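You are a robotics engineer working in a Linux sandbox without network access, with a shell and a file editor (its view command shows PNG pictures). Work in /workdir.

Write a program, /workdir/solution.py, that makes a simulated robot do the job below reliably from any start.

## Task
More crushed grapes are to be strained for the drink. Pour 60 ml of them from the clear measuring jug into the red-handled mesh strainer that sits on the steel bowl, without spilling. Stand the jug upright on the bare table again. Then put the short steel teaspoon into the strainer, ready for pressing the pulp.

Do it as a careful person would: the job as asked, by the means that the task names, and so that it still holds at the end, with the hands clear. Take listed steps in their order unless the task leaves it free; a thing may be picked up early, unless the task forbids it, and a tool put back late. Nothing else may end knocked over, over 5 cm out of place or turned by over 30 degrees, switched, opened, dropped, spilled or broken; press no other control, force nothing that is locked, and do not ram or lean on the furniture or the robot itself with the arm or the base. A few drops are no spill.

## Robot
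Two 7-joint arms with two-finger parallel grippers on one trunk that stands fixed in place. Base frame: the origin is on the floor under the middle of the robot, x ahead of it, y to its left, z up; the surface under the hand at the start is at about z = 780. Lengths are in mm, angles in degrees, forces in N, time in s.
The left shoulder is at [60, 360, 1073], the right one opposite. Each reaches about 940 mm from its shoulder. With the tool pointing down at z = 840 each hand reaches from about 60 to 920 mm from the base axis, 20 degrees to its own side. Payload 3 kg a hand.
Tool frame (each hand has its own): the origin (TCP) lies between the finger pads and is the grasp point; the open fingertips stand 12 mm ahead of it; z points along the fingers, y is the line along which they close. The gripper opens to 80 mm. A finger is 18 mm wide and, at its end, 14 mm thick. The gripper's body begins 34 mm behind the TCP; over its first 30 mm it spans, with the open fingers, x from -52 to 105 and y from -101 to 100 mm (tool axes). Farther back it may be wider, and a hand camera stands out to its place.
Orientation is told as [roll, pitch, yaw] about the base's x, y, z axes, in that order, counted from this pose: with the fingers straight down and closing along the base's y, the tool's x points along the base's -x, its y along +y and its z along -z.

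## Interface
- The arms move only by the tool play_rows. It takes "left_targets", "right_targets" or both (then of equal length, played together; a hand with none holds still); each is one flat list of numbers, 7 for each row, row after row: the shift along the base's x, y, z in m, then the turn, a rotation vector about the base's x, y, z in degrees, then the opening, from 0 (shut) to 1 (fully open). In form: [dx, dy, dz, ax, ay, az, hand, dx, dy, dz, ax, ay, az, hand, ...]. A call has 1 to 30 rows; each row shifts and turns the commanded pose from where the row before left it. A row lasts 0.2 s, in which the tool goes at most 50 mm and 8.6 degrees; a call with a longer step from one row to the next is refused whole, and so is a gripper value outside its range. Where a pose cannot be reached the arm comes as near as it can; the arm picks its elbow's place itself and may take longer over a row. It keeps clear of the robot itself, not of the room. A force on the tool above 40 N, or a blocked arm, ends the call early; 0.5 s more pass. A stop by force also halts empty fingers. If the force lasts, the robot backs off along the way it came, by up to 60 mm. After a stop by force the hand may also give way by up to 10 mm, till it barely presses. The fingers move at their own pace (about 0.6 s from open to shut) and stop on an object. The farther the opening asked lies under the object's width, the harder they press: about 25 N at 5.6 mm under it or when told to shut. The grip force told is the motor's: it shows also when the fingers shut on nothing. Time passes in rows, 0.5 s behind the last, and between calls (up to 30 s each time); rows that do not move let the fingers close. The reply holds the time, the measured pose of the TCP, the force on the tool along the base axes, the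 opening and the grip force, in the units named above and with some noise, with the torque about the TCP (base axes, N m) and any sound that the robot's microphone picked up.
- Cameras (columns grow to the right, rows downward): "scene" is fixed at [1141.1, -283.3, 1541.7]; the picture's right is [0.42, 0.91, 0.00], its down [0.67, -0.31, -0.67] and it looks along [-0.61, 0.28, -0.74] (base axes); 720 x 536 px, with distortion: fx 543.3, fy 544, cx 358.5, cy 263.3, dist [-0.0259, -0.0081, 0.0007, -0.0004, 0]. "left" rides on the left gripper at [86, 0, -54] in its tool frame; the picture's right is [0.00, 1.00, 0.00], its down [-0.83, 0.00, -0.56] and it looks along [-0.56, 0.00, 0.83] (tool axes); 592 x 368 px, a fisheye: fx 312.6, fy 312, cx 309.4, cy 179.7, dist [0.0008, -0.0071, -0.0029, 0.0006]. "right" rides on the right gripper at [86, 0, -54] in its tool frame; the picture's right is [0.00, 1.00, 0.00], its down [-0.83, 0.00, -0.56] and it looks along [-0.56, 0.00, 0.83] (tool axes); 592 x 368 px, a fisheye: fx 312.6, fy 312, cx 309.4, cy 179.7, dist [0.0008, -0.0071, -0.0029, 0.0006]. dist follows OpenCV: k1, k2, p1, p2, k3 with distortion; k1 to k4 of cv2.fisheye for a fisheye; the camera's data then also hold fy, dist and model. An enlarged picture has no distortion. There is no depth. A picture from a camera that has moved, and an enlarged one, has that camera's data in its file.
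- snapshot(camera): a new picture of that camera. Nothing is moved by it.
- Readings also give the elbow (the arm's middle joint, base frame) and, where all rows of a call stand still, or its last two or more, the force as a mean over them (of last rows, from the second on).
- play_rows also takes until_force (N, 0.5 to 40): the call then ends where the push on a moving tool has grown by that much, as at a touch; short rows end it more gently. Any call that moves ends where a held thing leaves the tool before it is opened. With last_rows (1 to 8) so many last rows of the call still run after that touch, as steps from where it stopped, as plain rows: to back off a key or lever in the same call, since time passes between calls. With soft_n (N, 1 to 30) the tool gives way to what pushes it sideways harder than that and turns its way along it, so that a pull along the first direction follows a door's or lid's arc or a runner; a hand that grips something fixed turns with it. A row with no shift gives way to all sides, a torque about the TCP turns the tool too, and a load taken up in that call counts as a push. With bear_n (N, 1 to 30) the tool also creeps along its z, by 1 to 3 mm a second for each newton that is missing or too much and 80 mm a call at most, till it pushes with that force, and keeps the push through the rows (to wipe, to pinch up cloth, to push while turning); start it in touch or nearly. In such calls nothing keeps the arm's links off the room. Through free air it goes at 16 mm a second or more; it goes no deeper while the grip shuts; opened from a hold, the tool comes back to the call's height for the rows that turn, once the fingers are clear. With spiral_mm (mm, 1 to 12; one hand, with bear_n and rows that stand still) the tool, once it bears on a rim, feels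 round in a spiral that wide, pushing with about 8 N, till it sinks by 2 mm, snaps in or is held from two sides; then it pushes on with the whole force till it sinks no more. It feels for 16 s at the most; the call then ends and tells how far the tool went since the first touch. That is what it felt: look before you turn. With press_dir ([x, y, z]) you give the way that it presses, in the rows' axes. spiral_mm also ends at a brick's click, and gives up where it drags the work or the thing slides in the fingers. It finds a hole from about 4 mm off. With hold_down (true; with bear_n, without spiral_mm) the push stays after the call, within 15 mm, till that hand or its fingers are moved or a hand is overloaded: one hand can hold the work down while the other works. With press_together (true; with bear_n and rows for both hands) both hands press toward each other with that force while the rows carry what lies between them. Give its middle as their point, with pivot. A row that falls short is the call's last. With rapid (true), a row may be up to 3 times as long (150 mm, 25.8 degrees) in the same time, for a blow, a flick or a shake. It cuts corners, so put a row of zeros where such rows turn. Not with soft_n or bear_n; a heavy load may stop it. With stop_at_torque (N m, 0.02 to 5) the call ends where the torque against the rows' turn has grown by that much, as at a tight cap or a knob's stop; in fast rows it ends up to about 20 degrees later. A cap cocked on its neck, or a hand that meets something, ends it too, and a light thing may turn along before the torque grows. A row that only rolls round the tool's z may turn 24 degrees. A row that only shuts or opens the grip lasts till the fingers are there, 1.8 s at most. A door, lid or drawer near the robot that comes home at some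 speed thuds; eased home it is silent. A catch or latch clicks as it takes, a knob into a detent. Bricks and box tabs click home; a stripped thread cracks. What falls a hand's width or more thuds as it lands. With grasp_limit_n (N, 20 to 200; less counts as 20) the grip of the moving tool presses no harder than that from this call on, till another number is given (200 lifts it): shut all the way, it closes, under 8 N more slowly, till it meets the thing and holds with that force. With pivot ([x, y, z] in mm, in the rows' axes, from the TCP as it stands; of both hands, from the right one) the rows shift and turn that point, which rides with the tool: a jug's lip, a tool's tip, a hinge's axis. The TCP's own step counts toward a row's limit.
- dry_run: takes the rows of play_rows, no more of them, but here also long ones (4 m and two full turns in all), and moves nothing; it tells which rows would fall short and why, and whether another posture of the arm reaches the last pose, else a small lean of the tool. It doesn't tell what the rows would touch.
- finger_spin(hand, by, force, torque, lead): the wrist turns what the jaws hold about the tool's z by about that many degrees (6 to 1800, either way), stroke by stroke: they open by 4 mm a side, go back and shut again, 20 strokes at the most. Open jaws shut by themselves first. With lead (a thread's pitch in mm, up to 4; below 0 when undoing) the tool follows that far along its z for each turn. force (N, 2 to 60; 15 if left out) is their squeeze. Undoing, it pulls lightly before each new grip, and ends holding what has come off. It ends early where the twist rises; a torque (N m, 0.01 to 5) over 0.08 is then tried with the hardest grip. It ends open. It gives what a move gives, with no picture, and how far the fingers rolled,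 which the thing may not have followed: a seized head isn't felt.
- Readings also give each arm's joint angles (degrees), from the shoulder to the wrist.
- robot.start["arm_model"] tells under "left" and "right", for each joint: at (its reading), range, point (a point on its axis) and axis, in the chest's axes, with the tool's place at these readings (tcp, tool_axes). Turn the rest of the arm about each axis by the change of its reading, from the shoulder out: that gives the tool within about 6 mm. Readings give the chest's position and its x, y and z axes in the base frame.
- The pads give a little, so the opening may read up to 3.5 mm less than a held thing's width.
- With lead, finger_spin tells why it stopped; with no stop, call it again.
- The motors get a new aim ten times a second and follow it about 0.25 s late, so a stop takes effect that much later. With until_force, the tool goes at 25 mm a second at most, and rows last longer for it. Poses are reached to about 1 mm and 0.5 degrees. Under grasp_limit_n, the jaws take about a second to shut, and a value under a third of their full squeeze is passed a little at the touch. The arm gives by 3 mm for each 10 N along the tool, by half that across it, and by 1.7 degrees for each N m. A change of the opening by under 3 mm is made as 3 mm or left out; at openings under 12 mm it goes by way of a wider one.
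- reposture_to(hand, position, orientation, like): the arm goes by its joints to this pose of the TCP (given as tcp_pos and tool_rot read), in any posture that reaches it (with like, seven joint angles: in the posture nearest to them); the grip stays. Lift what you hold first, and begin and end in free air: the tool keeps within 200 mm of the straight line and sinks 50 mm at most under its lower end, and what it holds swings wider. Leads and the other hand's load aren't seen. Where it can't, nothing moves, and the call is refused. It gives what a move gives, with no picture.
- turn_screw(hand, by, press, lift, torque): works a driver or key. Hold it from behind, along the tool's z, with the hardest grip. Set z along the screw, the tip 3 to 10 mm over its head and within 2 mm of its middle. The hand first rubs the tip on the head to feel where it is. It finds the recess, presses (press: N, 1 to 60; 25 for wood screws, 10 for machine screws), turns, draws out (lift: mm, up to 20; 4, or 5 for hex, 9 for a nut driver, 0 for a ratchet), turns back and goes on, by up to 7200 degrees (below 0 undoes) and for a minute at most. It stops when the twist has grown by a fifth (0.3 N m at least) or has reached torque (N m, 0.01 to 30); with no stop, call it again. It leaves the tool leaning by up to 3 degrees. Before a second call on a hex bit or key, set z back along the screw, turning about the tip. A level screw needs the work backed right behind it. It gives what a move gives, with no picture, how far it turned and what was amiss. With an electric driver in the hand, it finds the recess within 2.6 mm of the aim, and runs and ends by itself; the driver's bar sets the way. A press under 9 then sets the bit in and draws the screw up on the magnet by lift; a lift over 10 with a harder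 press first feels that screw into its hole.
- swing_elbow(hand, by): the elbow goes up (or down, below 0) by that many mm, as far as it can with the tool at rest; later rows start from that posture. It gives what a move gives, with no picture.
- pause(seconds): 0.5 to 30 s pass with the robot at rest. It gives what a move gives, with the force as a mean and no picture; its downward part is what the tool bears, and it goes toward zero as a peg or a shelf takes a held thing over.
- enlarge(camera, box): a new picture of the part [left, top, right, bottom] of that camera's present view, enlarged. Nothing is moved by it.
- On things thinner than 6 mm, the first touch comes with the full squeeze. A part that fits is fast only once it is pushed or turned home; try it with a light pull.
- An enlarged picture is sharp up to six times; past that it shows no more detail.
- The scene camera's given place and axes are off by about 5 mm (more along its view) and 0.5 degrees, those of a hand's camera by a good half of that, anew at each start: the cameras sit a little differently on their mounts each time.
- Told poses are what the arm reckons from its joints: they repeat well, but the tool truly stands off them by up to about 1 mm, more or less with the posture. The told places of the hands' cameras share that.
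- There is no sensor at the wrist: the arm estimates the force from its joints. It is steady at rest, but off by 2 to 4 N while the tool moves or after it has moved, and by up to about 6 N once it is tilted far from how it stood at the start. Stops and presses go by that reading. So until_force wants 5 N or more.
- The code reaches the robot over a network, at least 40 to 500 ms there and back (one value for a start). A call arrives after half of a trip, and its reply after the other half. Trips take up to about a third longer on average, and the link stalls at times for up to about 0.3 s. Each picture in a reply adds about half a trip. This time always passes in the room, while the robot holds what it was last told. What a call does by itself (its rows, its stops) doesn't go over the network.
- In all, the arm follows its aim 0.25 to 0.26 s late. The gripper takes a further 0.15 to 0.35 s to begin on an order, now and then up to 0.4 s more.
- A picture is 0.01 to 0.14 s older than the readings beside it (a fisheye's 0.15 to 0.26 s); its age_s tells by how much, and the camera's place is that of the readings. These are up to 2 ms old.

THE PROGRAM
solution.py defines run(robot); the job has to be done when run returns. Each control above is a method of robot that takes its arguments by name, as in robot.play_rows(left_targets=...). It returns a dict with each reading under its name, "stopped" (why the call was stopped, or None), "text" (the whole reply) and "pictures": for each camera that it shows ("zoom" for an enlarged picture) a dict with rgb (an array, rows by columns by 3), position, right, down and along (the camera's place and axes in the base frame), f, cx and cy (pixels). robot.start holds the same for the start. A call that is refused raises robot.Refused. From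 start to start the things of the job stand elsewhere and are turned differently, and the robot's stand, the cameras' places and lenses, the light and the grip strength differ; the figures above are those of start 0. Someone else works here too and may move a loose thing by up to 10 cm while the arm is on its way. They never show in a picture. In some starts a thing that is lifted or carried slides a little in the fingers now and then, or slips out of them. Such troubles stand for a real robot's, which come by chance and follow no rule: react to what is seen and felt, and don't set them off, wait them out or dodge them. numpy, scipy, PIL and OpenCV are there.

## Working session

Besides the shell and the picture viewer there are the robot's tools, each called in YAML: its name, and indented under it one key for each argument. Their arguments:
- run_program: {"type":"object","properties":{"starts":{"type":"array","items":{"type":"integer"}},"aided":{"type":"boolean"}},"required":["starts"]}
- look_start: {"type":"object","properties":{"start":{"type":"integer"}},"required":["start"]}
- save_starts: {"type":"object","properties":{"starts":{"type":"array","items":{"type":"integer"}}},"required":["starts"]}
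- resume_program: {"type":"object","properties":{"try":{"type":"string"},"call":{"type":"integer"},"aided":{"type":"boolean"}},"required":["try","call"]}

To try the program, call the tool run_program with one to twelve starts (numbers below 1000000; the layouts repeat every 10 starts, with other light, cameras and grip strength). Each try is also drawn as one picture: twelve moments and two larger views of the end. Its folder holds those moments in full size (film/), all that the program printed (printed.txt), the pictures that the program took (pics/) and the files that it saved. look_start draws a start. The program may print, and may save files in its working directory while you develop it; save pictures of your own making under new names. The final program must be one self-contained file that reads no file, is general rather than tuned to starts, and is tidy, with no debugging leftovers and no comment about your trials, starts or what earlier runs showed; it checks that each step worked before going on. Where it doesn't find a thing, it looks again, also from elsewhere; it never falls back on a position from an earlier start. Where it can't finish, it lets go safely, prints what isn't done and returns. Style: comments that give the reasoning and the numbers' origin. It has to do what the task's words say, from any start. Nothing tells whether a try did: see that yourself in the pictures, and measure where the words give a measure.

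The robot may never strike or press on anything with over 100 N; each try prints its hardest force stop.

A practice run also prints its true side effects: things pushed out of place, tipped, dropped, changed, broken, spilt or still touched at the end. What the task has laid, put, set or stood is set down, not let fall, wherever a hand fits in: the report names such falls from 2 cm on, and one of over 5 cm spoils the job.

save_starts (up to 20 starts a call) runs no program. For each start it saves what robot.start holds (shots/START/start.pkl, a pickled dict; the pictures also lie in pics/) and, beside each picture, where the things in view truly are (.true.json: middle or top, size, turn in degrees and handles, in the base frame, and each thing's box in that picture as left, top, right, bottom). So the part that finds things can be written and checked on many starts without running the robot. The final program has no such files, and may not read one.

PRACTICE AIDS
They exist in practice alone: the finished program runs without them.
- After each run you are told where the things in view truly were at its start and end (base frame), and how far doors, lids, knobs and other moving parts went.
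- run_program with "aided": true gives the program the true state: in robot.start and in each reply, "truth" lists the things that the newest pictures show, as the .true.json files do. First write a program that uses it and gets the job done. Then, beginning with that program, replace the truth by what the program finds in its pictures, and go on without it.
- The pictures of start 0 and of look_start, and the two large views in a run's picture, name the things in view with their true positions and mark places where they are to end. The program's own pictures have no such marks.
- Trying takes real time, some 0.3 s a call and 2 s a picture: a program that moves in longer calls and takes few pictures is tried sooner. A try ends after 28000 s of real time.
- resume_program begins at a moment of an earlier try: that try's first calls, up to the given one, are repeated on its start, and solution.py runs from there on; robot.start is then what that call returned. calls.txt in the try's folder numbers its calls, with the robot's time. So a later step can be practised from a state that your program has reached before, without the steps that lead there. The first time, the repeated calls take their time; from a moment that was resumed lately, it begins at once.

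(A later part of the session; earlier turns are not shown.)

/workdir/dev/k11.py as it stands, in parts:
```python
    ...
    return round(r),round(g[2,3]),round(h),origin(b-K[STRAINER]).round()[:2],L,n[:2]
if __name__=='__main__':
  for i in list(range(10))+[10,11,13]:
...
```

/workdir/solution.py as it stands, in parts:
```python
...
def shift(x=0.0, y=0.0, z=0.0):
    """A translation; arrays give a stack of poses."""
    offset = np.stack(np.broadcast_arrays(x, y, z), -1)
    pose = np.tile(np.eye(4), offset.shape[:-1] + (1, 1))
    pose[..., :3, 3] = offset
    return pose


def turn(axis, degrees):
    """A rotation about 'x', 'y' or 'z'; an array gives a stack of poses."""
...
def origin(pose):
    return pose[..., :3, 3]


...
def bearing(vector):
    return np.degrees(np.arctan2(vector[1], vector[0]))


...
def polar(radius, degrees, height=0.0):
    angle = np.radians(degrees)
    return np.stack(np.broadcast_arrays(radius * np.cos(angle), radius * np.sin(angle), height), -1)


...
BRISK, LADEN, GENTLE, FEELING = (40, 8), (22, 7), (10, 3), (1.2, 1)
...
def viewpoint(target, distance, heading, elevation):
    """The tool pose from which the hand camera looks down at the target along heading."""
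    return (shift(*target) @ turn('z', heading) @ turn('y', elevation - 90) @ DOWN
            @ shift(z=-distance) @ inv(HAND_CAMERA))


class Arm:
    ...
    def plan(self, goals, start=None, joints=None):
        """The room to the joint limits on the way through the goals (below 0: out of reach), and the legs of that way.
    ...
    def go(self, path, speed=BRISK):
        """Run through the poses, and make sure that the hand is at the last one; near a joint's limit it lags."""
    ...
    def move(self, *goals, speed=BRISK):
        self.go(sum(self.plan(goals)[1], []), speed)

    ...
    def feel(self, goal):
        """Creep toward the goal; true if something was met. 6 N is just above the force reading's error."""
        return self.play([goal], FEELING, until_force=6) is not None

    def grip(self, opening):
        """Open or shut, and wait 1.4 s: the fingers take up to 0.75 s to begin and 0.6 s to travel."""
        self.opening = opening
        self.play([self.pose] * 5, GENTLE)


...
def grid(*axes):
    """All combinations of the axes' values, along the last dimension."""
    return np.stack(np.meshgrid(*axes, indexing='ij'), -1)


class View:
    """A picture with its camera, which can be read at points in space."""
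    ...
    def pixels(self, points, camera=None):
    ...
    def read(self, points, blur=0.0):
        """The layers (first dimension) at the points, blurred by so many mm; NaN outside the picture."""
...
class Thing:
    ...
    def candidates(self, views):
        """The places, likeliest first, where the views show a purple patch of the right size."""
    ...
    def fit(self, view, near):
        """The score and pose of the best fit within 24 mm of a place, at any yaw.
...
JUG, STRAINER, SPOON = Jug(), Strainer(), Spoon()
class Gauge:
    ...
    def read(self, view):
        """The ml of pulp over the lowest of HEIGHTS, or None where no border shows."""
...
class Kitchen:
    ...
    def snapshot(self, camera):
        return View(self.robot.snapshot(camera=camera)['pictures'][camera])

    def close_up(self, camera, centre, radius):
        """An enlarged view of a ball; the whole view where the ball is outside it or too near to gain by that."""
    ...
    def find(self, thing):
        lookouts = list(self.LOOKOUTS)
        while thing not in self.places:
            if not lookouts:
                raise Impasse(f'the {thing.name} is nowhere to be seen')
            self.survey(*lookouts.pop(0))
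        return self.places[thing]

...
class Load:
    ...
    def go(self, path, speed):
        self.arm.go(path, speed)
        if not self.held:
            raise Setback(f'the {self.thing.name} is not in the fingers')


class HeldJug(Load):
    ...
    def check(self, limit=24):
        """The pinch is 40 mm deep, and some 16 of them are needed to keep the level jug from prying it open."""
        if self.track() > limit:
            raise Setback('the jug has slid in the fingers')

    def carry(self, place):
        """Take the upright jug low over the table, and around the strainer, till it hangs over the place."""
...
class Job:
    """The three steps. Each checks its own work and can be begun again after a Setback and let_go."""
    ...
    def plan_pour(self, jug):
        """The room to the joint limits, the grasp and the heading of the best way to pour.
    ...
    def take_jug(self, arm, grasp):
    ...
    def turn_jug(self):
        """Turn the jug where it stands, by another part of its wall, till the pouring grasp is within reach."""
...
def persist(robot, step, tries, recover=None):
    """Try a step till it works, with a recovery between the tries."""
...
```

View /workdir/runs/026_start202/film.png

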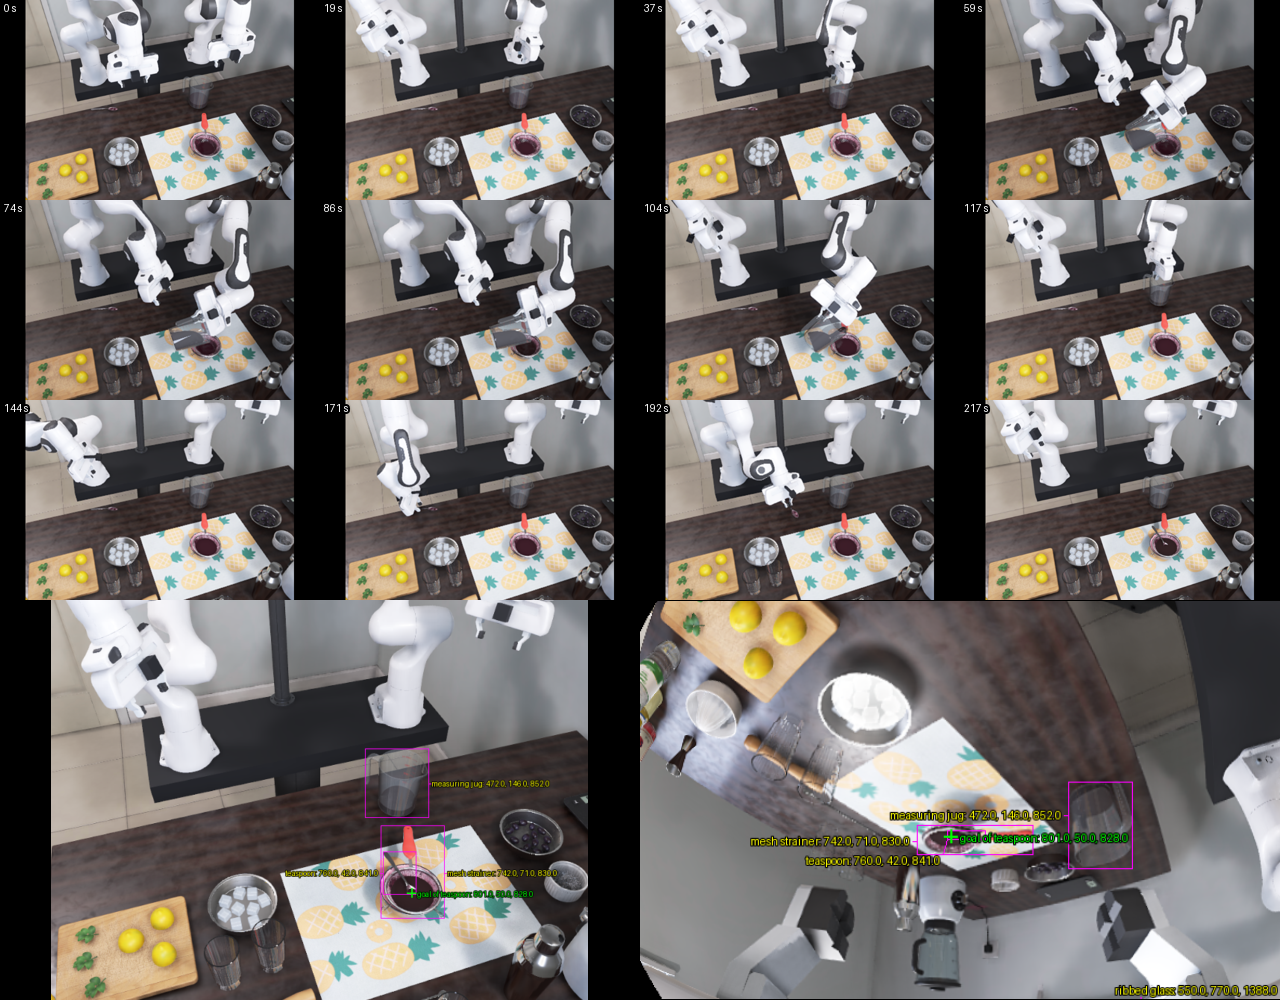

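View /workdir/runs/026_start207/film.png

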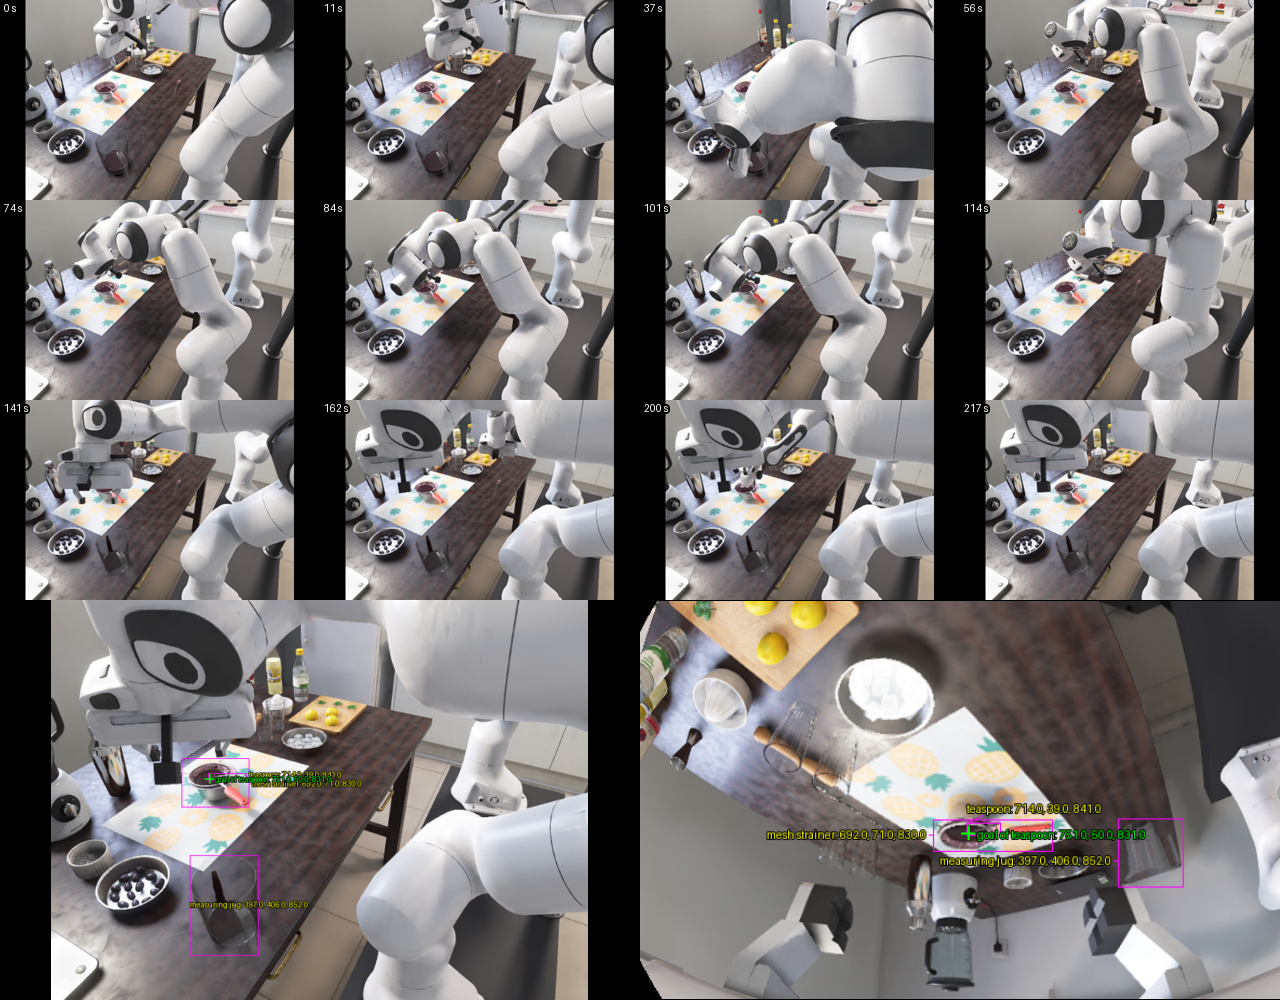

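```bash
cd /workdir && ls runs/026_start202 runs/026_start202/film && ls runs/026_start202/pics | wc -l && tail -45 runs/026_start202/calls.txt | cut -c1-200
```

```text
runs/026_start202:
calls.txt
film
film.png
pics
printed.txt
solution.py

runs/026_start202/film:
00_0s.png
01_19s.png
02_37s.png
03_59s.png
04_74s.png
05_86s.png
06_104s.png
07_117s.png
08_144s.png
09_171s.png
10_192s.png
11_217s.png
134
92 105.0 s snapshot
93 107.9 s play_rows
94 108.0 s snapshot
95 110.5 s play_rows
96 110.7 s snapshot
97 115.7 s play_rows
98 115.9 s snapshot
99 117.4 s play_rows
100 121.8 s play_rows
101 123.3 s play_rows
102 125.3 s play_rows
103 127.0 s play_rows
104 129.3 s play_rows
105 129.5 s enlarge
106 136.4 s play_rows
107 141.9 s play_rows
108 142.8 s play_rows
109 143.7 s play_rows
110 148.0 s play_rows
111 152.2 s play_rows
112 153.3 s play_rows
113 156.0 s play_rows
114 161.1 s play_rows
115 163.0 s play_rows
116 163.2 s enlarge
117 167.7 s play_rows
118 167.8 s snapshot
119 171.3 s play_rows
120 174.7 s play_rows
121 175.6 s play_rows
122 177.7 s play_rows
123 180.5 s play_rows
124 186.0 s play_rows
125 191.6 s play_rows
126 191.8 s snapshot
127 192.0 s enlarge
128 198.5 s play_rows
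129 201.8 s play_rows
130 203.9 s play_rows
131 205.9 s play_rows
132 211.0 s play_rows
133 212.0 s play_rows
134 212.2 s enlarge
135 215.8 s play_rows
136 216.7 s play_rows
```

```bash
cd /workdir && ls runs/026_start207/pics/*.png | tail -12 && cat > dev/ends.py <<'E'
import sys,glob,cv2,numpy as np
run=sys.argv[1]
tiles=[]
for d in sorted(glob.glob(f'/workdir/runs/{run}_start*')):
    p=sorted(glob.glob(d+'/pics/*.png'))[-1]
    im=cv2.imread(p); s=min(320/im.shape[1],280/im.shape[0]); im=cv2.resize(im,None,fx=s,fy=s,interpolation=cv2.INTER_AREA)
    t=np.zeros((280,320,3),np.uint8); t[:im.shape[0],:im.shape[1]]=im
    cv2.putText(t,d.split('start')[-1],(4,18),0,0.6,(0,0,255),2)
    f=cv2.imread(sorted(glob.glob(d+'/film/*.png'))[-1]); f=cv2.resize(f,(320,238),interpolation=cv2.INTER_AREA)
    tiles.append(np.vstack([t,f]))
n=5 if len(tiles)<=10 else 6
while len(tiles)%n: tiles.append(np.zeros_like(tiles[0]))
cv2.imwrite('/workdir/pics/ends.png',np.vstack([np.hstack(tiles[i:i+n]) for i in range(0,len(tiles),n)]))
E
python dev/ends.py 026; cat dev/sh.py; cat dev/weigh.py
```

```text
runs/026_start207/pics/116_left.png
runs/026_start207/pics/118_left.png
runs/026_start207/pics/122_left.png
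runs/026_start207/pics/131_zoom.png
runs/026_start207/pics/132_zoom.png
runs/026_start207/pics/133_zoom.png
runs/026_start207/pics/138_zoom.png
runs/026_start207/pics/147_zoom.png
runs/026_start207/pics/149_right.png
runs/026_start207/pics/157_right.png
runs/026_start207/pics/158_zoom.png
runs/026_start207/pics/167_zoom.png
from lib import *
# usage: sh.py cols w run:idx,idx ...
ims=[]
for a in sys.argv[3:]:
    r,ii=a.split(':'); d=glob.glob('/workdir/runs/'+r.replace('_','_start'))[0]; L=pickle.load(open(d+'/log.pkl','rb'))
    for i in ii.split(','):
        raw=i.endswith('r'); e=L[int(i.rstrip('r'))]; v=View(e['pic']); sets=[]
        if 'fit' in e and not raw:
            P=e['fit'][2][1]; sets=[carry(P,c[0]) for c in {'jug':(JUG.rim,JUG.handle,JUG.scale),'strainer':(STRAINER.mouth,STRAINER.grip),'teaspoon':(SPOON.bowl,SPOON.handle)}[e['fit'][0]]]
        ims.append(draw(v,sets,1))
w=int(sys.argv[2]); h=int(w*max(min(1,i.shape[0]/i.shape[1]) for i in ims))
mont(ims,'/workdir/pics/m.png',int(sys.argv[1]),w,h)

def _weigh(job,robot,tag):
    jug=job.load; arm=job.left; S=origin(job.kitchen.places[STRAINER]); SC=S+[-72,619,0]
    job.right.stand_by(S)
    place=shift(SC[0]+20,SC[1],799)@turn('z',-80)
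    jug.carry(place); jug.track(); jug.go([shift(z=35)@place@jug.grasp],GENTLE); jug.track(); jug.go([shift(z=25)@place@jug.grasp],GENTLE)
    arm.feel(shift(z=-10)@place@jug.grasp); arm.grip(30); g=place@jug.first_grasp
    arm.go([shift(z=80)@arm.pose],LADEN); up=arm.pose
    arm.go([shift(-70,0,20)@arm.pose]); v=job.kitchen.close_up('left',np.array([SC[0]-80,SC[1],800]),60)
    cv2.imwrite(tag+'.png',v.picture['rgb'][...,::-1])
    arm.move(g@shift(z=-80)); arm.play([g],(5,1),until_force=8); arm.grip(0); job.load=HeldJug(job.kitchen,arm,jug.first_grasp)
def _main(robot):
    job=Job(robot); k=job.kitchen
    def first():
        room,grasp,h=job.plan_pour(k.find(JUG))
        if room<3: job.turn_jug(); room,grasp,h=job.plan_pour(k.find(JUG))
        job.take_jug(job.left,grasp)
        for z in (50,120): job.load.go([shift(z=z)@k.find(JUG)@job.load.grasp],GENTLE); job.load.check(8)
    persist(robot,first,8,job.let_go); _weigh(job,robot,'w0'); job.return_jug()
    persist(robot,job.pour,8,job.let_go); _weigh(job,robot,'w1')
    persist(robot,job.stand_jug,8,job.let_go); persist(robot,job.lay_spoon,8,job.let_go); job.let_go(); print('Done')
```

View /workdir/pics/ends.png

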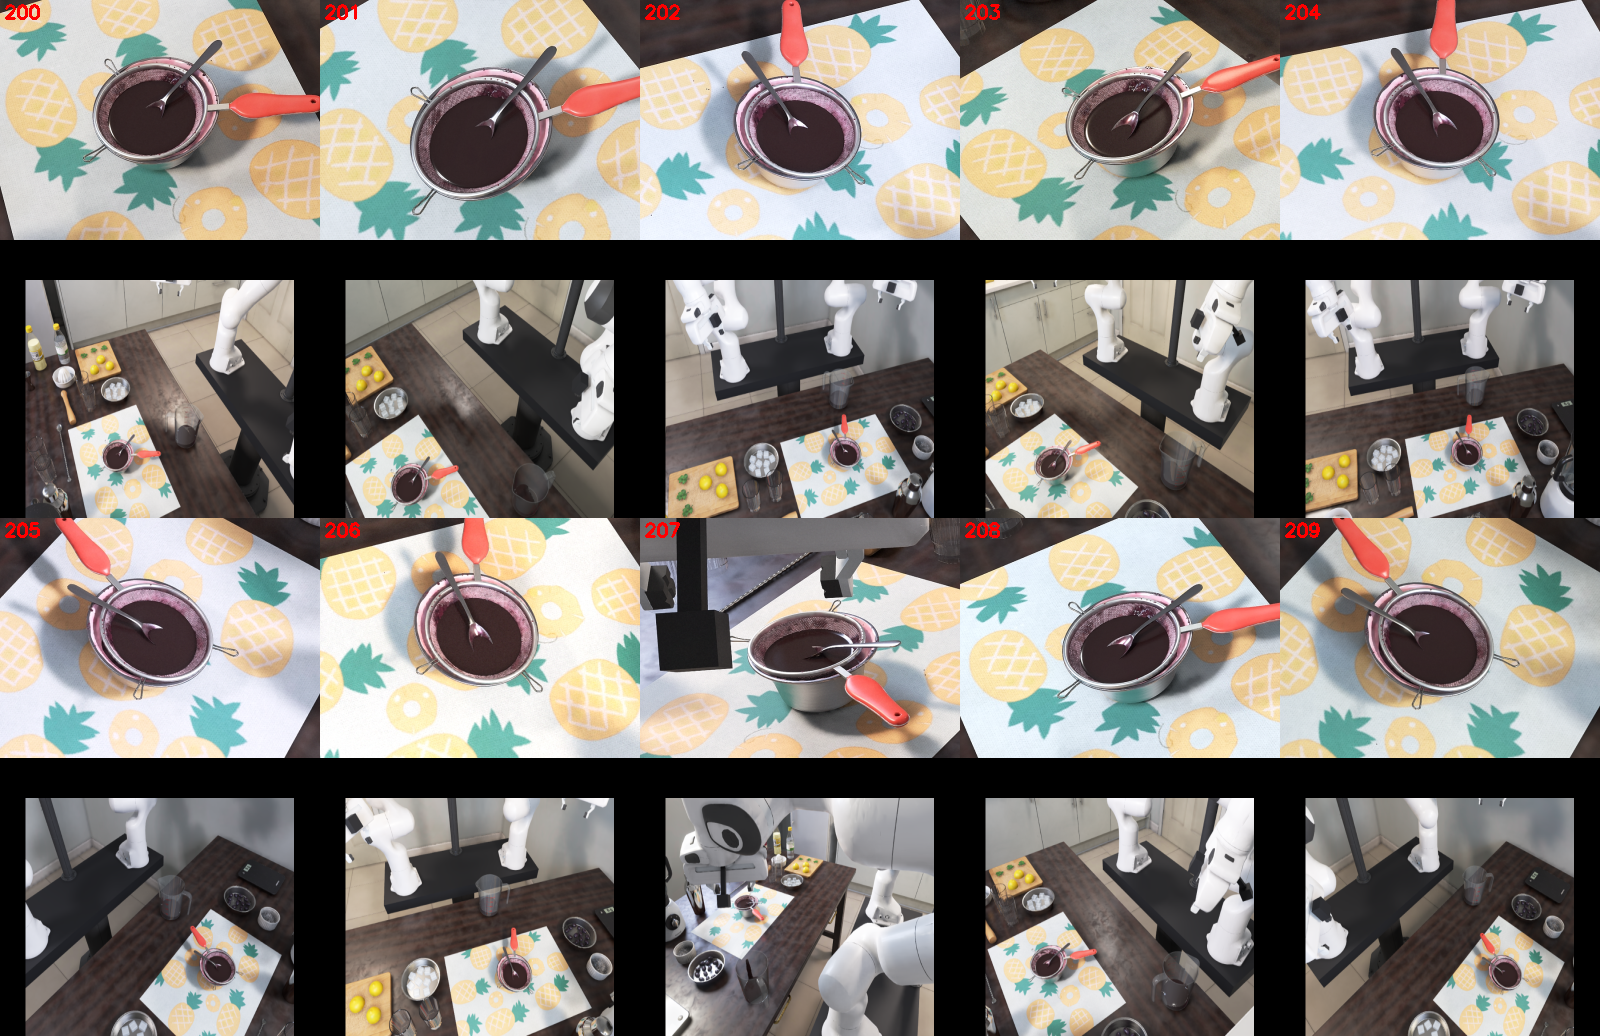

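```bash
cd /workdir && python - <<'E'
import glob,json,cv2,numpy as np
for s in (202,207,209):
    print(s,[ (p.split('/')[-1][:-5], np.round(json.load(open(p))['position']).astype(int).tolist()) for p in sorted(glob.glob(f'runs/026_start{s}/pics/*.json'))[:16]])
E
python - <<'E'
import glob,cv2,numpy as np
def tile(p,w=530,h=395):
    im=cv2.imread(p); s=min(w/im.shape[1],h/im.shape[0]); im=cv2.resize(im,None,fx=s,fy=s,interpolation=cv2.INTER_AREA)
    t=np.zeros((h,w,3),np.uint8); t[:im.shape[0],:im.shape[1]]=im
    cv2.putText(t,p.split('start')[-1],(4,18),0,0.5,(0,0,255),1); return t
P=sorted(glob.glob('/workdir/runs/026_start207/pics/*.png'))
sel=[p for p in P[:14] if 'zoom' in p][:6]+[p for p in P if p.split('/')[-1][:3] in('138','147','149')]
T=[tile(p) for p in sel]
while len(T)%3:T.append(T[0]*0)
cv2.imwrite('/workdir/pics/m.png',np.vstack([np.hstack(T[i:i+3]) for i in range(0,len(T),3)]))
E
```

```text
202 [('000_left', [536, 190, 1195]), ('000_right', [510, -211, 1166]), ('000_scene', [1408, -360, 1810]), ('003_left', [292, 264, 1256]), ('004_right', [294, -264, 1256]), ('005_scene', [1408, -360, 1810]), ('006_zoom', [292, 264, 1256]), ('007_zoom', [292, 264, 1256]), ('008_zoom', [294, -264, 1256]), ('013_zoom', [410, 274, 1061]), ('016_left', [414, 260, 991]), ('020_left', [415, 247, 934]), ('021_zoom', [362, -490, 1224]), ('024_left', [506, -31, 978]), ('026_left', [677, 9, 1028]), ('030_zoom', [554, -166, 1049])]
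207 [('000_left', [386, 206, 1214]), ('000_right', [502, -135, 1240]), ('000_scene', [29, 747, 1479]), ('003_left', [292, 264, 1256]), ('004_right', [294, -264, 1256]), ('005_scene', [29, 747, 1479]), ('006_zoom', [292, 264, 1256]), ('007_zoom', [292, 264, 1256]), ('008_zoom', [294, -264, 1256]), ('010_zoom', [292, 264, 1256]), ('014_zoom', [488, 517, 1060]), ('017_left', [474, 504, 991]), ('021_left', [465, 495, 933]), ('022_zoom', [362, -490, 1222]), ('026_left', [459, -21, 976]), ('029_left', [630, 12, 1026])]
209 [('000_left', [460, 312, 1226]), ('000_right', [520, -192, 1203]), ('000_scene', [878, -476, 1680]), ('003_left', [294, 263, 1256]), ('005_right', [293, -263, 1256]), ('006_scene', [878, -476, 1680]), ('007_zoom', [294, 263, 1256]), ('008_zoom', [294, 263, 1256]), ('009_zoom', [293, -263, 1256]), ('014_zoom', [538, 207, 1060]), ('017_left', [536, 215, 991]), ('021_left', [526, 223, 932]), ('022_zoom', [360, -490, 1224]), ('025_left', [510, -30, 976]), ('028_left', [677, 5, 1025]), ('032_zoom', [552, -167, 1050])]
```

View /workdir/pics/m.png

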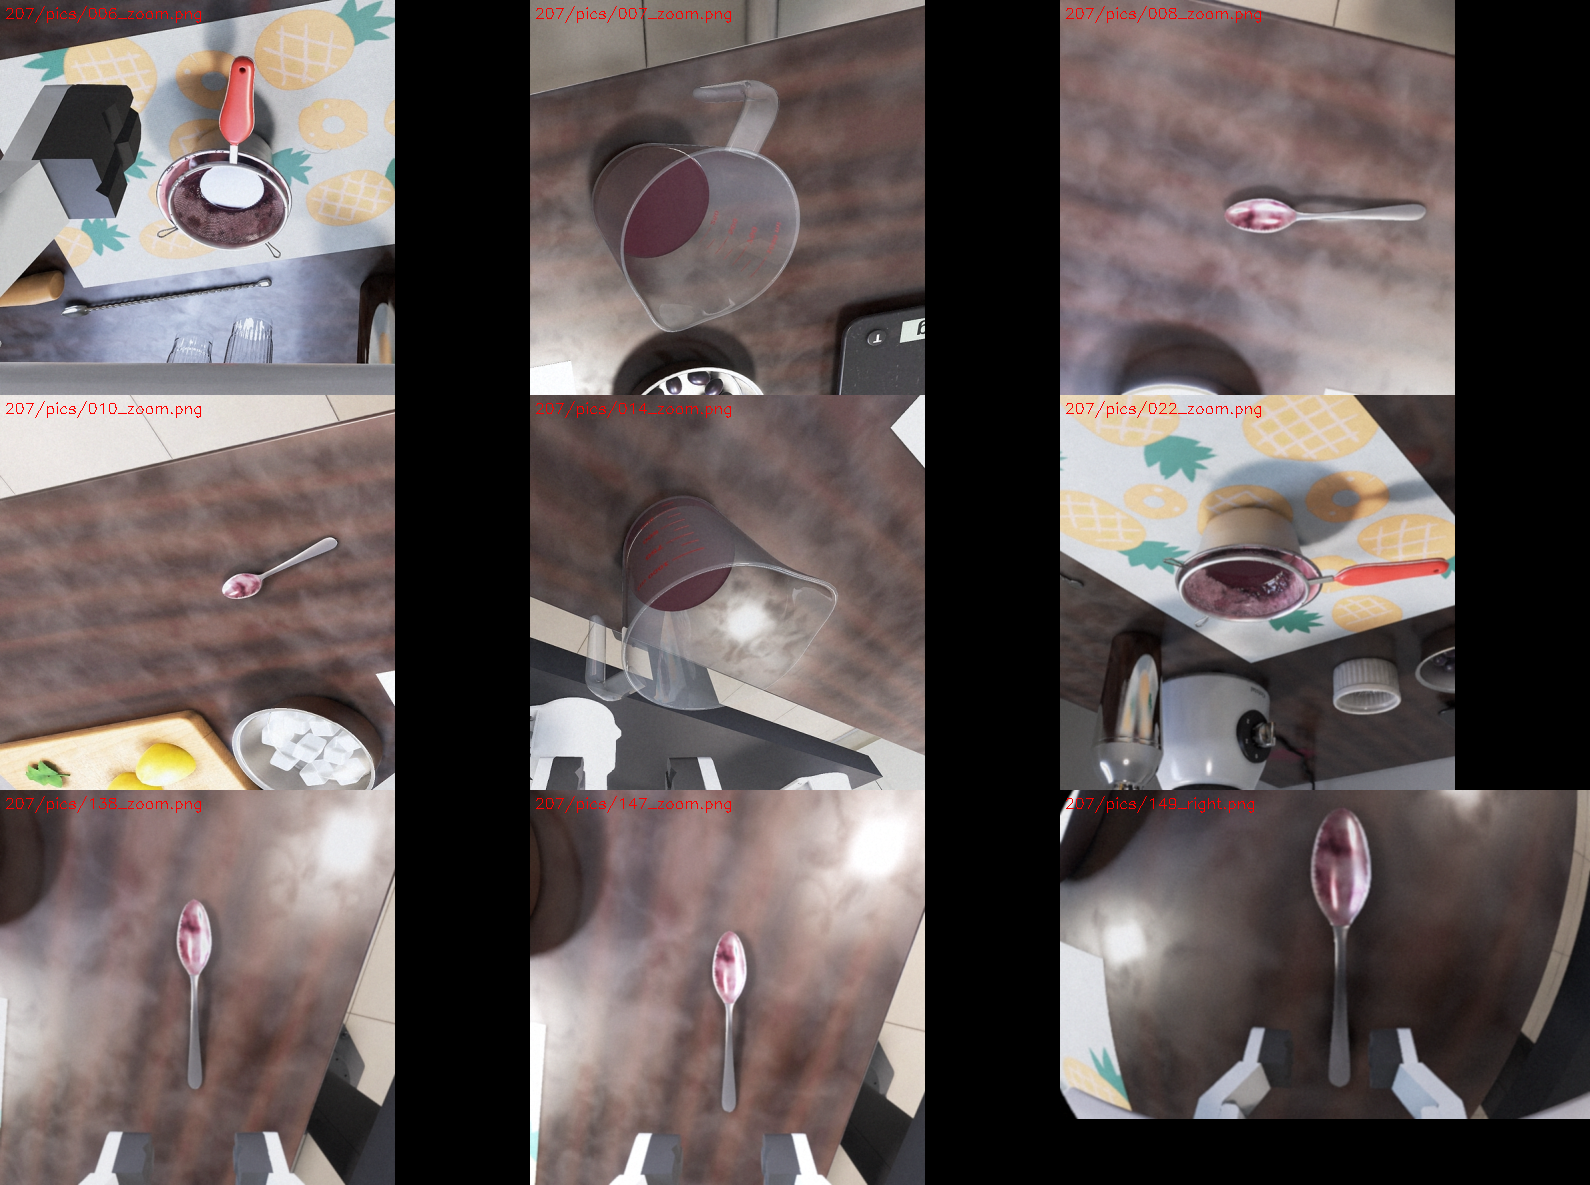

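```bash
cd /workdir && cat > dev/v1.py <<'E'
import sys; sys.path.insert(0,'/workdir')
from solution import *
import json,glob
def load(p):
    d=json.load(open(p[:-4]+'.json')); d['rgb']=cv2.imread(p)[...,::-1].copy(); return View(d)
if __name__=='__main__':
    mid=np.array([423,-240,780.]); yaw=103+180
    o=mid-polar(44,yaw); print('true origin',o)
    for n in ('008','010','138','147'):
        v=load(glob.glob(f'/workdir/runs/026_start207/pics/{n}*.png')[0])
        s,P=SPOON.fit(v,o); print(n,round(float(s),2),origin(P).round(1),round(bearing(P[:3,0]),1))
    V=[load(glob.glob(f'/workdir/runs/026_start207/pics/{n}*.png')[0]) for n in ('003','004','005')]
    c=SPOON.candidates(V); c=c[norm(c-o,axis=1)<60]; print(c)
    for n in ('008','010'):
        v=load(glob.glob(f'/workdir/runs/026_start207/pics/{n}*.png')[0])
        s,P=SPOON.fit(v,c[0]); print(n,round(float(s),2),origin(P).round(1),round(bearing(P[:3,0]),1))
    # mat before and after, as top views
    rows=[]
    for s,c in ((202,(800,50)),(209,(800,50))):
        P=sorted(glob.glob(f'/workdir/runs/026_start{s}/pics/*.png'))
        Z=[p for p in P if 'zoom' in p]
        pl=grid(c[0]+np.arange(-200,200,.8),c[1]+np.arange(-200,200,.8),781.)[:,:,0]
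        row=[]
        for p in (Z[0],Z[4],P[-1]):
            v=load(p); im=cv2.remap(v.picture['rgb'][...,::-1].copy(),v.pixels(pl),None,cv2.INTER_LINEAR)
            cv2.putText(im,p.split('start')[-1],(4,18),0,0.5,(0,0,255),1); row.append(im)
        rows.append(np.hstack(row))
    cv2.imwrite('/workdir/pics/m.png',np.vstack(rows))
E
python dev/v1.py
```

```text
true origin [ 413.10215361 -197.12771715  780.        ]
008 0.19 [ 412.7 -198.4  780. ] -75.0
010 0.21 [ 411.1 -187.9  780. ] -77.9
138 0.16 [ 416.4 -196.   780. ] -76.3
147 0.18 [ 417.2 -195.5  780. ] -78.4
[[ 443. -173.  780.]
 [ 443. -230.  780.]]
008 0.19 [ 412.6 -198.4  780. ] -74.9
010 0.15 [ 416.  -189.3  780. ] -76.4
```

View /workdir/pics/m.png

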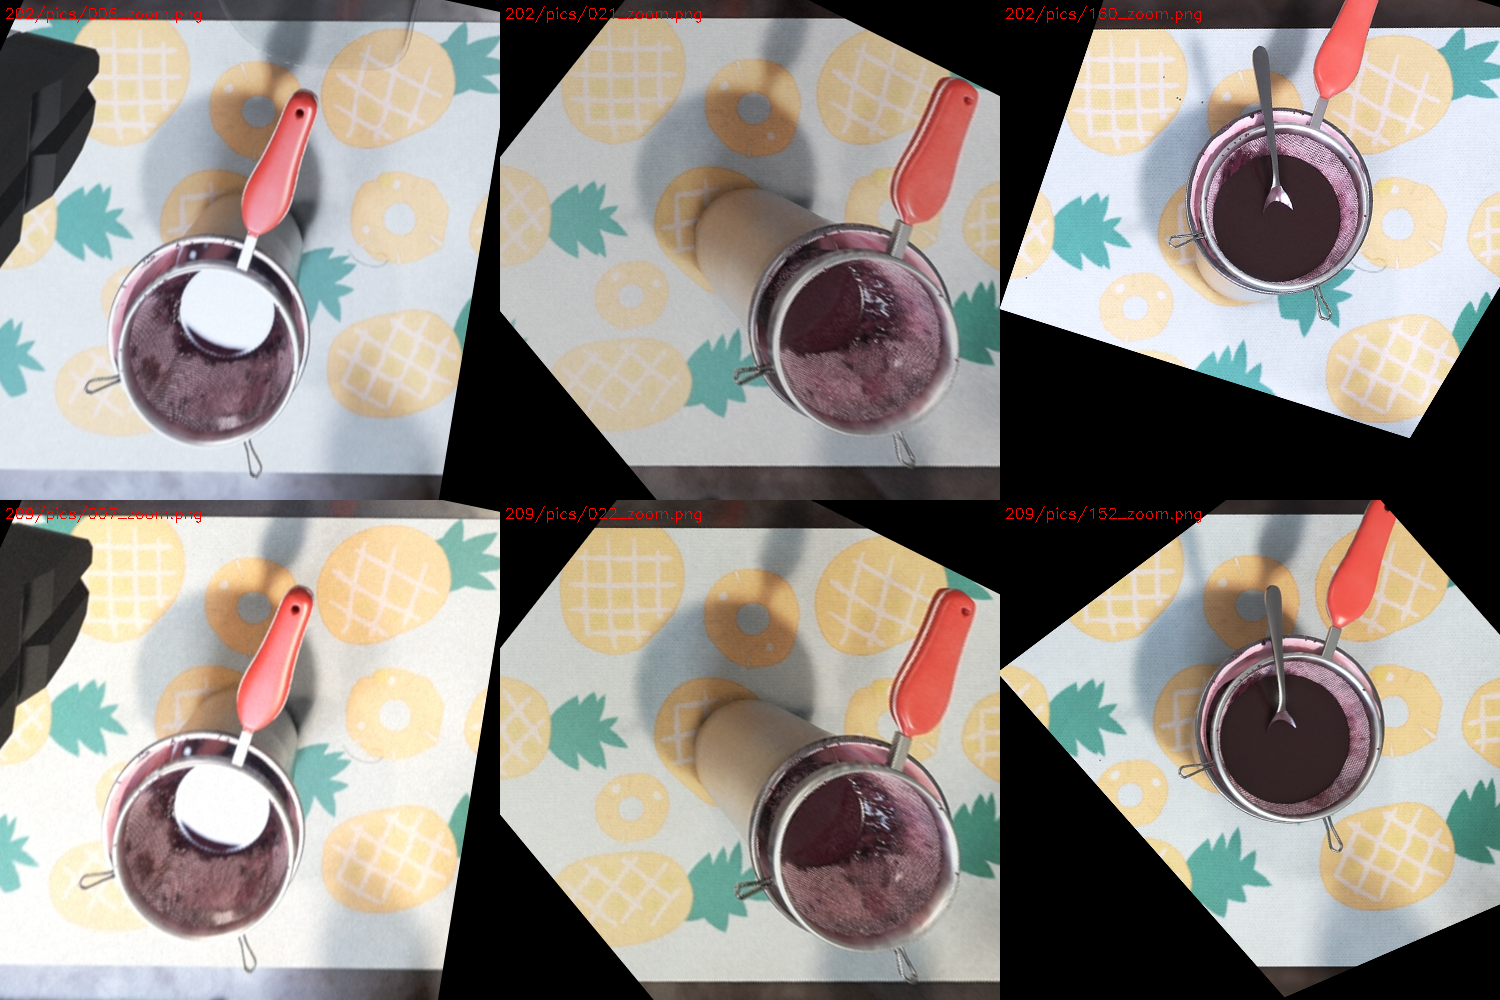

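```bash
cd /workdir && sed -i 's/yaw=103+180/yaw=103/' dev/v1.py && python dev/v1.py; sed -n 100,125p runs/026_start207/calls.txt | tr '\n' ';'
```

```text
true origin [ 432.89784639 -282.87228285  780.        ]
008 0.57 [ 431.2 -283.8  780. ] 102.0
010 0.71 [ 426.7 -261.7  780. ] 102.6
138 0.67 [ 436.2 -283.3  780. ] 102.7
147 0.65 [ 436.4 -284.1  780. ] 102.6
[[ 431. -284.  780.]
 [ 383. -257.  780.]
 [ 443. -230.  780.]
 [ 446. -338.  780.]]
008 0.57 [ 428.8 -286.   780. ] 102.2
010 0.71 [ 427.1 -263.1  780. ] 102.6
100 114.6 s snapshot;101 117.1 s play_rows;102 117.3 s snapshot;103 122.1 s play_rows;104 126.3 s play_rows;105 126.5 s snapshot;106 128.1 s play_rows;107 132.4 s play_rows;108 134.0 s play_rows;109 136.0 s play_rows;110 137.8 s play_rows;111 141.3 s play_rows;112 141.5 s enlarge;113 145.0 s enlarge;114 148.4 s enlarge;115 153.6 s play_rows;116 156.0 s play_rows;117 157.9 s play_rows;118 158.1 s enlarge;119 162.2 s play_rows;120 164.9 s play_rows;121 165.8 s play_rows;122 167.0 s play_rows;123 170.4 s play_rows;124 173.0 s play_rows;125 173.2 s enlarge;
```

```bash
cd /workdir && cp solution.py dev/final_v1.py && cmp solution.py runs/026_start200/solution.py && cat dev/build.sh && cat > dev/weigh2.py <<'E'

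LIFT = 62.0
def run(robot):
    job=Job(robot); k=job.kitchen; arm=job.left
    def first():
        room,grasp,h=job.plan_pour(k.find(JUG))
        if room<3: job.turn_jug(); room,grasp,h=job.plan_pour(k.find(JUG))
        job.take_jug(job.left,grasp)
        jug=job.load; S=origin(k.places[STRAINER]); SC=S+[-72,619,0]
        place=shift(SC[0]+20,SC[1],799)@turn('z',80)
        place=max((place@turn('z',a) for a in (-160,-120,-80,-40,0,40)),key=lambda p:arm.plan([p@jug.grasp])[0])
        jug.carry(place); jug.check(20); jug.go([shift(z=15)@place@jug.grasp],GENTLE)
        arm.feel(shift(z=-10)@place@jug.grasp); arm.grip(30)
        arm.go([shift(z=80)@arm.pose],LADEN)
        t=np.array([SC[0]-80,SC[1],800])
        arm.move(viewpoint(t,330,20,55)); v=k.close_up('left',t,90)
        cv2.imwrite('w.png',v.picture['rgb'][...,::-1])
    persist(robot,first,5,job.let_go)
E
cat dev/final_v1.py dev/weigh2.py > solution.py; for s in 201 203 206 209; do tail -1 runs/026_start$s/calls.txt; done; head -3 runs/026_start206/calls.txt
```

```text
cd /workdir; cat src/[a-h]_*.py "$@" > solution.py; python -m py_compile solution.py; wc -l solution.py
124 215.8 s play_rows
128 189.2 s play_rows
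131 191.9 s play_rows
127 233.8 s play_rows
1 1.8 s play_rows
2 3.3 s play_rows
3 3.4 s snapshot
```

resume_program:
  try: "026_start206"
  call: 5

```text
start 206: the program crashed; ended at 4 s after 0 calls; force stops 0; side effects: none; picture: runs/027_start206/film.png
truly, at the start (base frame, mm): measuring jug middle [386.0, 79.0, 852.0], turned 73.0 degrees; mesh strainer middle [693.0, 71.0, 830.0], turned -112.0 degrees; dark wooden table top [770.0, 50.0, 780.0], turned -90.0 degrees; teaspoon middle [493.0, -186.0, 784.0], turned -174.0 degrees; black grape middle [624.0, 390.0, 791.0], turned -83.0 degrees; black grape middle [656.0, 385.0, 791.0], turned 39.0 degrees; black grape middle [615.0, 414.0, 790.0], turned -174.0 degrees; black grape middle [694.0, 381.0, 791.0], turned -145.0 degrees; black grape middle [610.0, 441.0, 791.0], turned 67.0 degrees; black grape middle [657.0, 418.0, 791.0], turned 119.0 degrees; ice cube middle [614.0, -289.0, 792.0], turned -104.0 degrees; ice cube middle [603.0, -317.0, 792.0], turned 148.0 degrees; grape dish middle [660.0, 425.0, 798.0], turned -90.0 degrees; black grape middle [686.0, 403.0, 790.0], turned -62.0 degrees; ice cube middle [640.0, -267.0, 792.0], turned 102.0 degrees; black grape middle [628.0, 457.0, 790.0], turned 144.0 degrees
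truly, at the end (base frame, mm): measuring jug middle [386.0, 79.0, 852.0], turned 73.0 degrees; mesh strainer middle [693.0, 71.0, 830.0], turned -112.0 degrees; dark wooden table top [770.0, 50.0, 780.0], turned -90.0 degrees; teaspoon middle [493.0, -186.0, 784.0], turned -174.0 degrees
Traceback (most recent call last):
  File "solution.py", line 1157, in run
    job=Job(robot); k=job.kitchen; arm=job.left
  File "solution.py", line 849, in __init__
    self.kitchen = Kitchen(robot, self.arms)
                   ~~~~~~~^^^^^^^^^^^^^^^^^^
  File "solution.py", line 570, in __init__
    self.first_views = {name: View(robot.start['pictures'][name]) for name in ('left', 'right', 'scene')}
                                   ~~~~~~~~~~~~~~~~~~~~~~~^^^^^^
KeyError: 'left'
```

```bash
cd /workdir && python - <<'E'
s=open('dev/weigh2.py').read()
s=s.replace("    job=Job(robot);","    robot.start.update(robot.pause(seconds=0.5))\n    robot.start['pictures']={c:robot.snapshot(camera=c)['pictures'][c] for c in ('left','right','scene')}\n    job=Job(robot);")
open('dev/weigh2.py','w').write(s)
E
cat dev/final_v1.py dev/weigh2.py > solution.py
```

```text
(no output)
```

resume_program:
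  try: "026_start206"
  call: 5

```text
start 206: the program ran to its end; ended at 68 s after 30 calls; force stops 0; side effects: none; picture: runs/028_start206/film.png
truly, at the start (base frame, mm): measuring jug middle [386.0, 79.0, 852.0], turned 73.0 degrees; mesh strainer middle [693.0, 71.0, 830.0], turned -112.0 degrees; dark wooden table top [770.0, 50.0, 780.0], turned -90.0 degrees; teaspoon middle [493.0, -186.0, 784.0], turned -174.0 degrees; black grape middle [624.0, 390.0, 791.0], turned -83.0 degrees; black grape middle [656.0, 385.0, 791.0], turned 39.0 degrees; black grape middle [615.0, 414.0, 790.0], turned -174.0 degrees; black grape middle [694.0, 381.0, 791.0], turned -145.0 degrees; black grape middle [610.0, 441.0, 791.0], turned 67.0 degrees; black grape middle [657.0, 418.0, 791.0], turned 119.0 degrees; ice cube middle [614.0, -289.0, 792.0], turned -104.0 degrees; ice cube middle [603.0, -317.0, 792.0], turned 148.0 degrees; grape dish middle [660.0, 425.0, 798.0], turned -90.0 degrees; black grape middle [686.0, 403.0, 790.0], turned -62.0 degrees; ice cube middle [640.0, -267.0, 792.0], turned 102.0 degrees; black grape middle [628.0, 457.0, 790.0], turned 144.0 degrees
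truly, at the end (base frame, mm): measuring jug middle [709.0, 674.0, 870.0], turned 0.0 degrees; mesh strainer middle [693.0, 71.0, 830.0], turned -112.0 degrees; dark wooden table top [770.0, 50.0, 780.0], turned -90.0 degrees; teaspoon middle [493.0, -186.0, 784.0], turned -174.0 degrees; kitchen scale tare button middle [594.0, 615.0, 799.0], slid to -0.0 (shut 0.0, open 2.0); kitchen scale middle [680.0, 670.0, 789.0], turned -90.0 degrees; black grape middle [628.0, 457.0, 790.0], turned 144.0 degrees; black grape middle [650.0, 471.0, 790.0], turned 12.0 degrees; black grape middle [610.0, 441.0, 791.0], turned 67.0 degrees; black grape middle [655.0, 445.0, 790.0], turned -19.0 degrees; black grape middle [682.0, 467.0, 791.0], turned -5.0 degrees; black grape middle [615.0, 414.0, 790.0], turned -174.0 degrees; grape dish middle [660.0, 425.0, 798.0], turned -90.0 degrees; black grape middle [657.0, 418.0, 791.0], turned 119.0 degrees; black grape middle [680.0, 431.0, 791.0], turned -44.0 degrees; black grape middle [624.0, 390.0, 791.0], turned -83.0 degrees
truly, parts that move: kitchen scale tare button slides from 0 (shut) to 2 (open) mm: -0 at the start, -0 to -0 on the way, -0 at the end
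```

resume_program:
  try: "026_start206"
  call: 131

```text
start 206: the program ran to its end; ended at 278 s after 44 calls; force stops 0; side effects: none; picture: runs/029_start206/film.png
truly, at the start (base frame, mm): measuring jug middle [386.0, 79.0, 852.0], turned 73.0 degrees; mesh strainer middle [693.0, 71.0, 830.0], turned -112.0 degrees; dark wooden table top [770.0, 50.0, 780.0], turned -90.0 degrees; teaspoon middle [493.0, -186.0, 784.0], turned -174.0 degrees; black grape middle [624.0, 390.0, 791.0], turned -83.0 degrees; black grape middle [656.0, 385.0, 791.0], turned 39.0 degrees; black grape middle [615.0, 414.0, 790.0], turned -174.0 degrees; black grape middle [694.0, 381.0, 791.0], turned -145.0 degrees; black grape middle [610.0, 441.0, 791.0], turned 67.0 degrees; black grape middle [657.0, 418.0, 791.0], turned 119.0 degrees; ice cube middle [614.0, -289.0, 792.0], turned -104.0 degrees; ice cube middle [603.0, -317.0, 792.0], turned 148.0 degrees; grape dish middle [660.0, 425.0, 798.0], turned -90.0 degrees; black grape middle [686.0, 403.0, 790.0], turned -62.0 degrees; ice cube middle [640.0, -267.0, 792.0], turned 102.0 degrees; black grape middle [628.0, 457.0, 790.0], turned 144.0 degrees
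truly, at the end (base frame, mm): measuring jug middle [708.0, 673.0, 870.0], turned 0.0 degrees; mesh strainer middle [692.0, 71.0, 830.0], turned -112.0 degrees; teaspoon middle [718.0, 45.0, 841.0], turned -175.0 degrees; kitchen scale tare button middle [594.0, 615.0, 799.0], slid to -0.0 (shut 0.0, open 2.0); kitchen scale middle [680.0, 670.0, 789.0], turned -90.0 degrees; black grape middle [628.0, 457.0, 790.0], turned 144.0 degrees; black grape middle [650.0, 471.0, 790.0], turned 12.0 degrees; black grape middle [610.0, 441.0, 791.0], turned 67.0 degrees; black grape middle [655.0, 445.0, 790.0], turned -19.0 degrees; black grape middle [682.0, 467.0, 791.0], turned -5.0 degrees; black grape middle [615.0, 414.0, 790.0], turned -174.0 degrees; grape dish middle [660.0, 425.0, 798.0], turned -90.0 degrees; black grape middle [657.0, 418.0, 791.0], turned 119.0 degrees; black grape middle [680.0, 431.0, 791.0], turned -44.0 degrees; black grape middle [624.0, 390.0, 791.0], turned -83.0 degrees; black grape middle [701.0, 448.0, 790.0], turned -170.0 degrees
truly, parts that move: kitchen scale tare button slides from 0 (shut) to 2 (open) mm: -0 at the start, -0 to -0 on the way, -0 at the end
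```

resume_program:
  try: "026_start201"
  call: 5

```text
start 201: the program ran to its end; ended at 66 s after 28 calls; force stops 0; side effects: none; picture: runs/030_start201/film.png
truly, at the start (base frame, mm): measuring jug middle [510.0, 398.0, 852.0], turned 161.0 degrees; mesh strainer middle [793.0, 121.0, 830.0], turned -112.0 degrees; dark wooden table top [870.0, 100.0, 780.0], turned -90.0 degrees; teaspoon middle [436.0, -189.0, 784.0], turned -92.0 degrees; ice cube middle [714.0, -239.0, 792.0], turned -104.0 degrees; ice cube middle [703.0, -267.0, 792.0], turned 148.0 degrees; ice cube middle [740.0, -217.0, 792.0], turned 102.0 degrees; ice cube middle [716.0, -302.0, 792.0], turned 147.0 degrees; ice dish middle [745.0, -265.0, 798.0], turned -90.0 degrees; ice cube middle [756.0, -246.0, 792.0], turned 146.0 degrees; ice cube middle [745.0, -278.0, 792.0], turned 132.0 degrees; ice cube middle [751.0, -311.0, 792.0], turned -140.0 degrees; black grape middle [724.0, 440.0, 791.0], turned -83.0 degrees; ice cube middle [790.0, -251.0, 792.0], turned 3.0 degrees; black grape middle [715.0, 464.0, 790.0], turned -174.0 degrees; ice cube middle [783.0, -290.0, 792.0], turned -3.0 degrees
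truly, at the end (base frame, mm): measuring jug middle [796.0, 702.0, 870.0], turned -76.0 degrees; mesh strainer middle [793.0, 121.0, 830.0], turned -112.0 degrees; dark wooden table top [870.0, 100.0, 780.0], turned -90.0 degrees; teaspoon middle [436.0, -189.0, 784.0], turned -92.0 degrees; kitchen scale tare button middle [694.0, 665.0, 799.0], slid to -0.0 (shut 0.0, open 2.0); kitchen scale middle [780.0, 720.0, 789.0], turned -90.0 degrees; black grape middle [728.0, 507.0, 790.0], turned 144.0 degrees; black grape middle [710.0, 491.0, 791.0], turned 67.0 degrees; black grape middle [750.0, 521.0, 790.0], turned 12.0 degrees; black grape middle [755.0, 495.0, 790.0], turned -19.0 degrees; black grape middle [782.0, 517.0, 791.0], turned -5.0 degrees; black grape middle [715.0, 464.0, 790.0], turned -174.0 degrees; grape dish middle [760.0, 475.0, 798.0], turned -90.0 degrees; black grape middle [757.0, 468.0, 791.0], turned 119.0 degrees; black grape middle [780.0, 481.0, 791.0], turned -44.0 degrees; black grape middle [724.0, 440.0, 791.0], turned -83.0 degrees
truly, parts that move: kitchen scale tare button slides from 0 (shut) to 2 (open) mm: -0 at the start, -0 to -0 on the way, -0 at the end; left table drawer slides from 0 (shut) to 320 (open) mm: 0 at the start, 0 to 0 on the way, 0 at the end; blender speed dial turns from 0 (shut) to 120 (open) degrees: 0 at the start, 0 to 0 on the way, 0 at the end
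```

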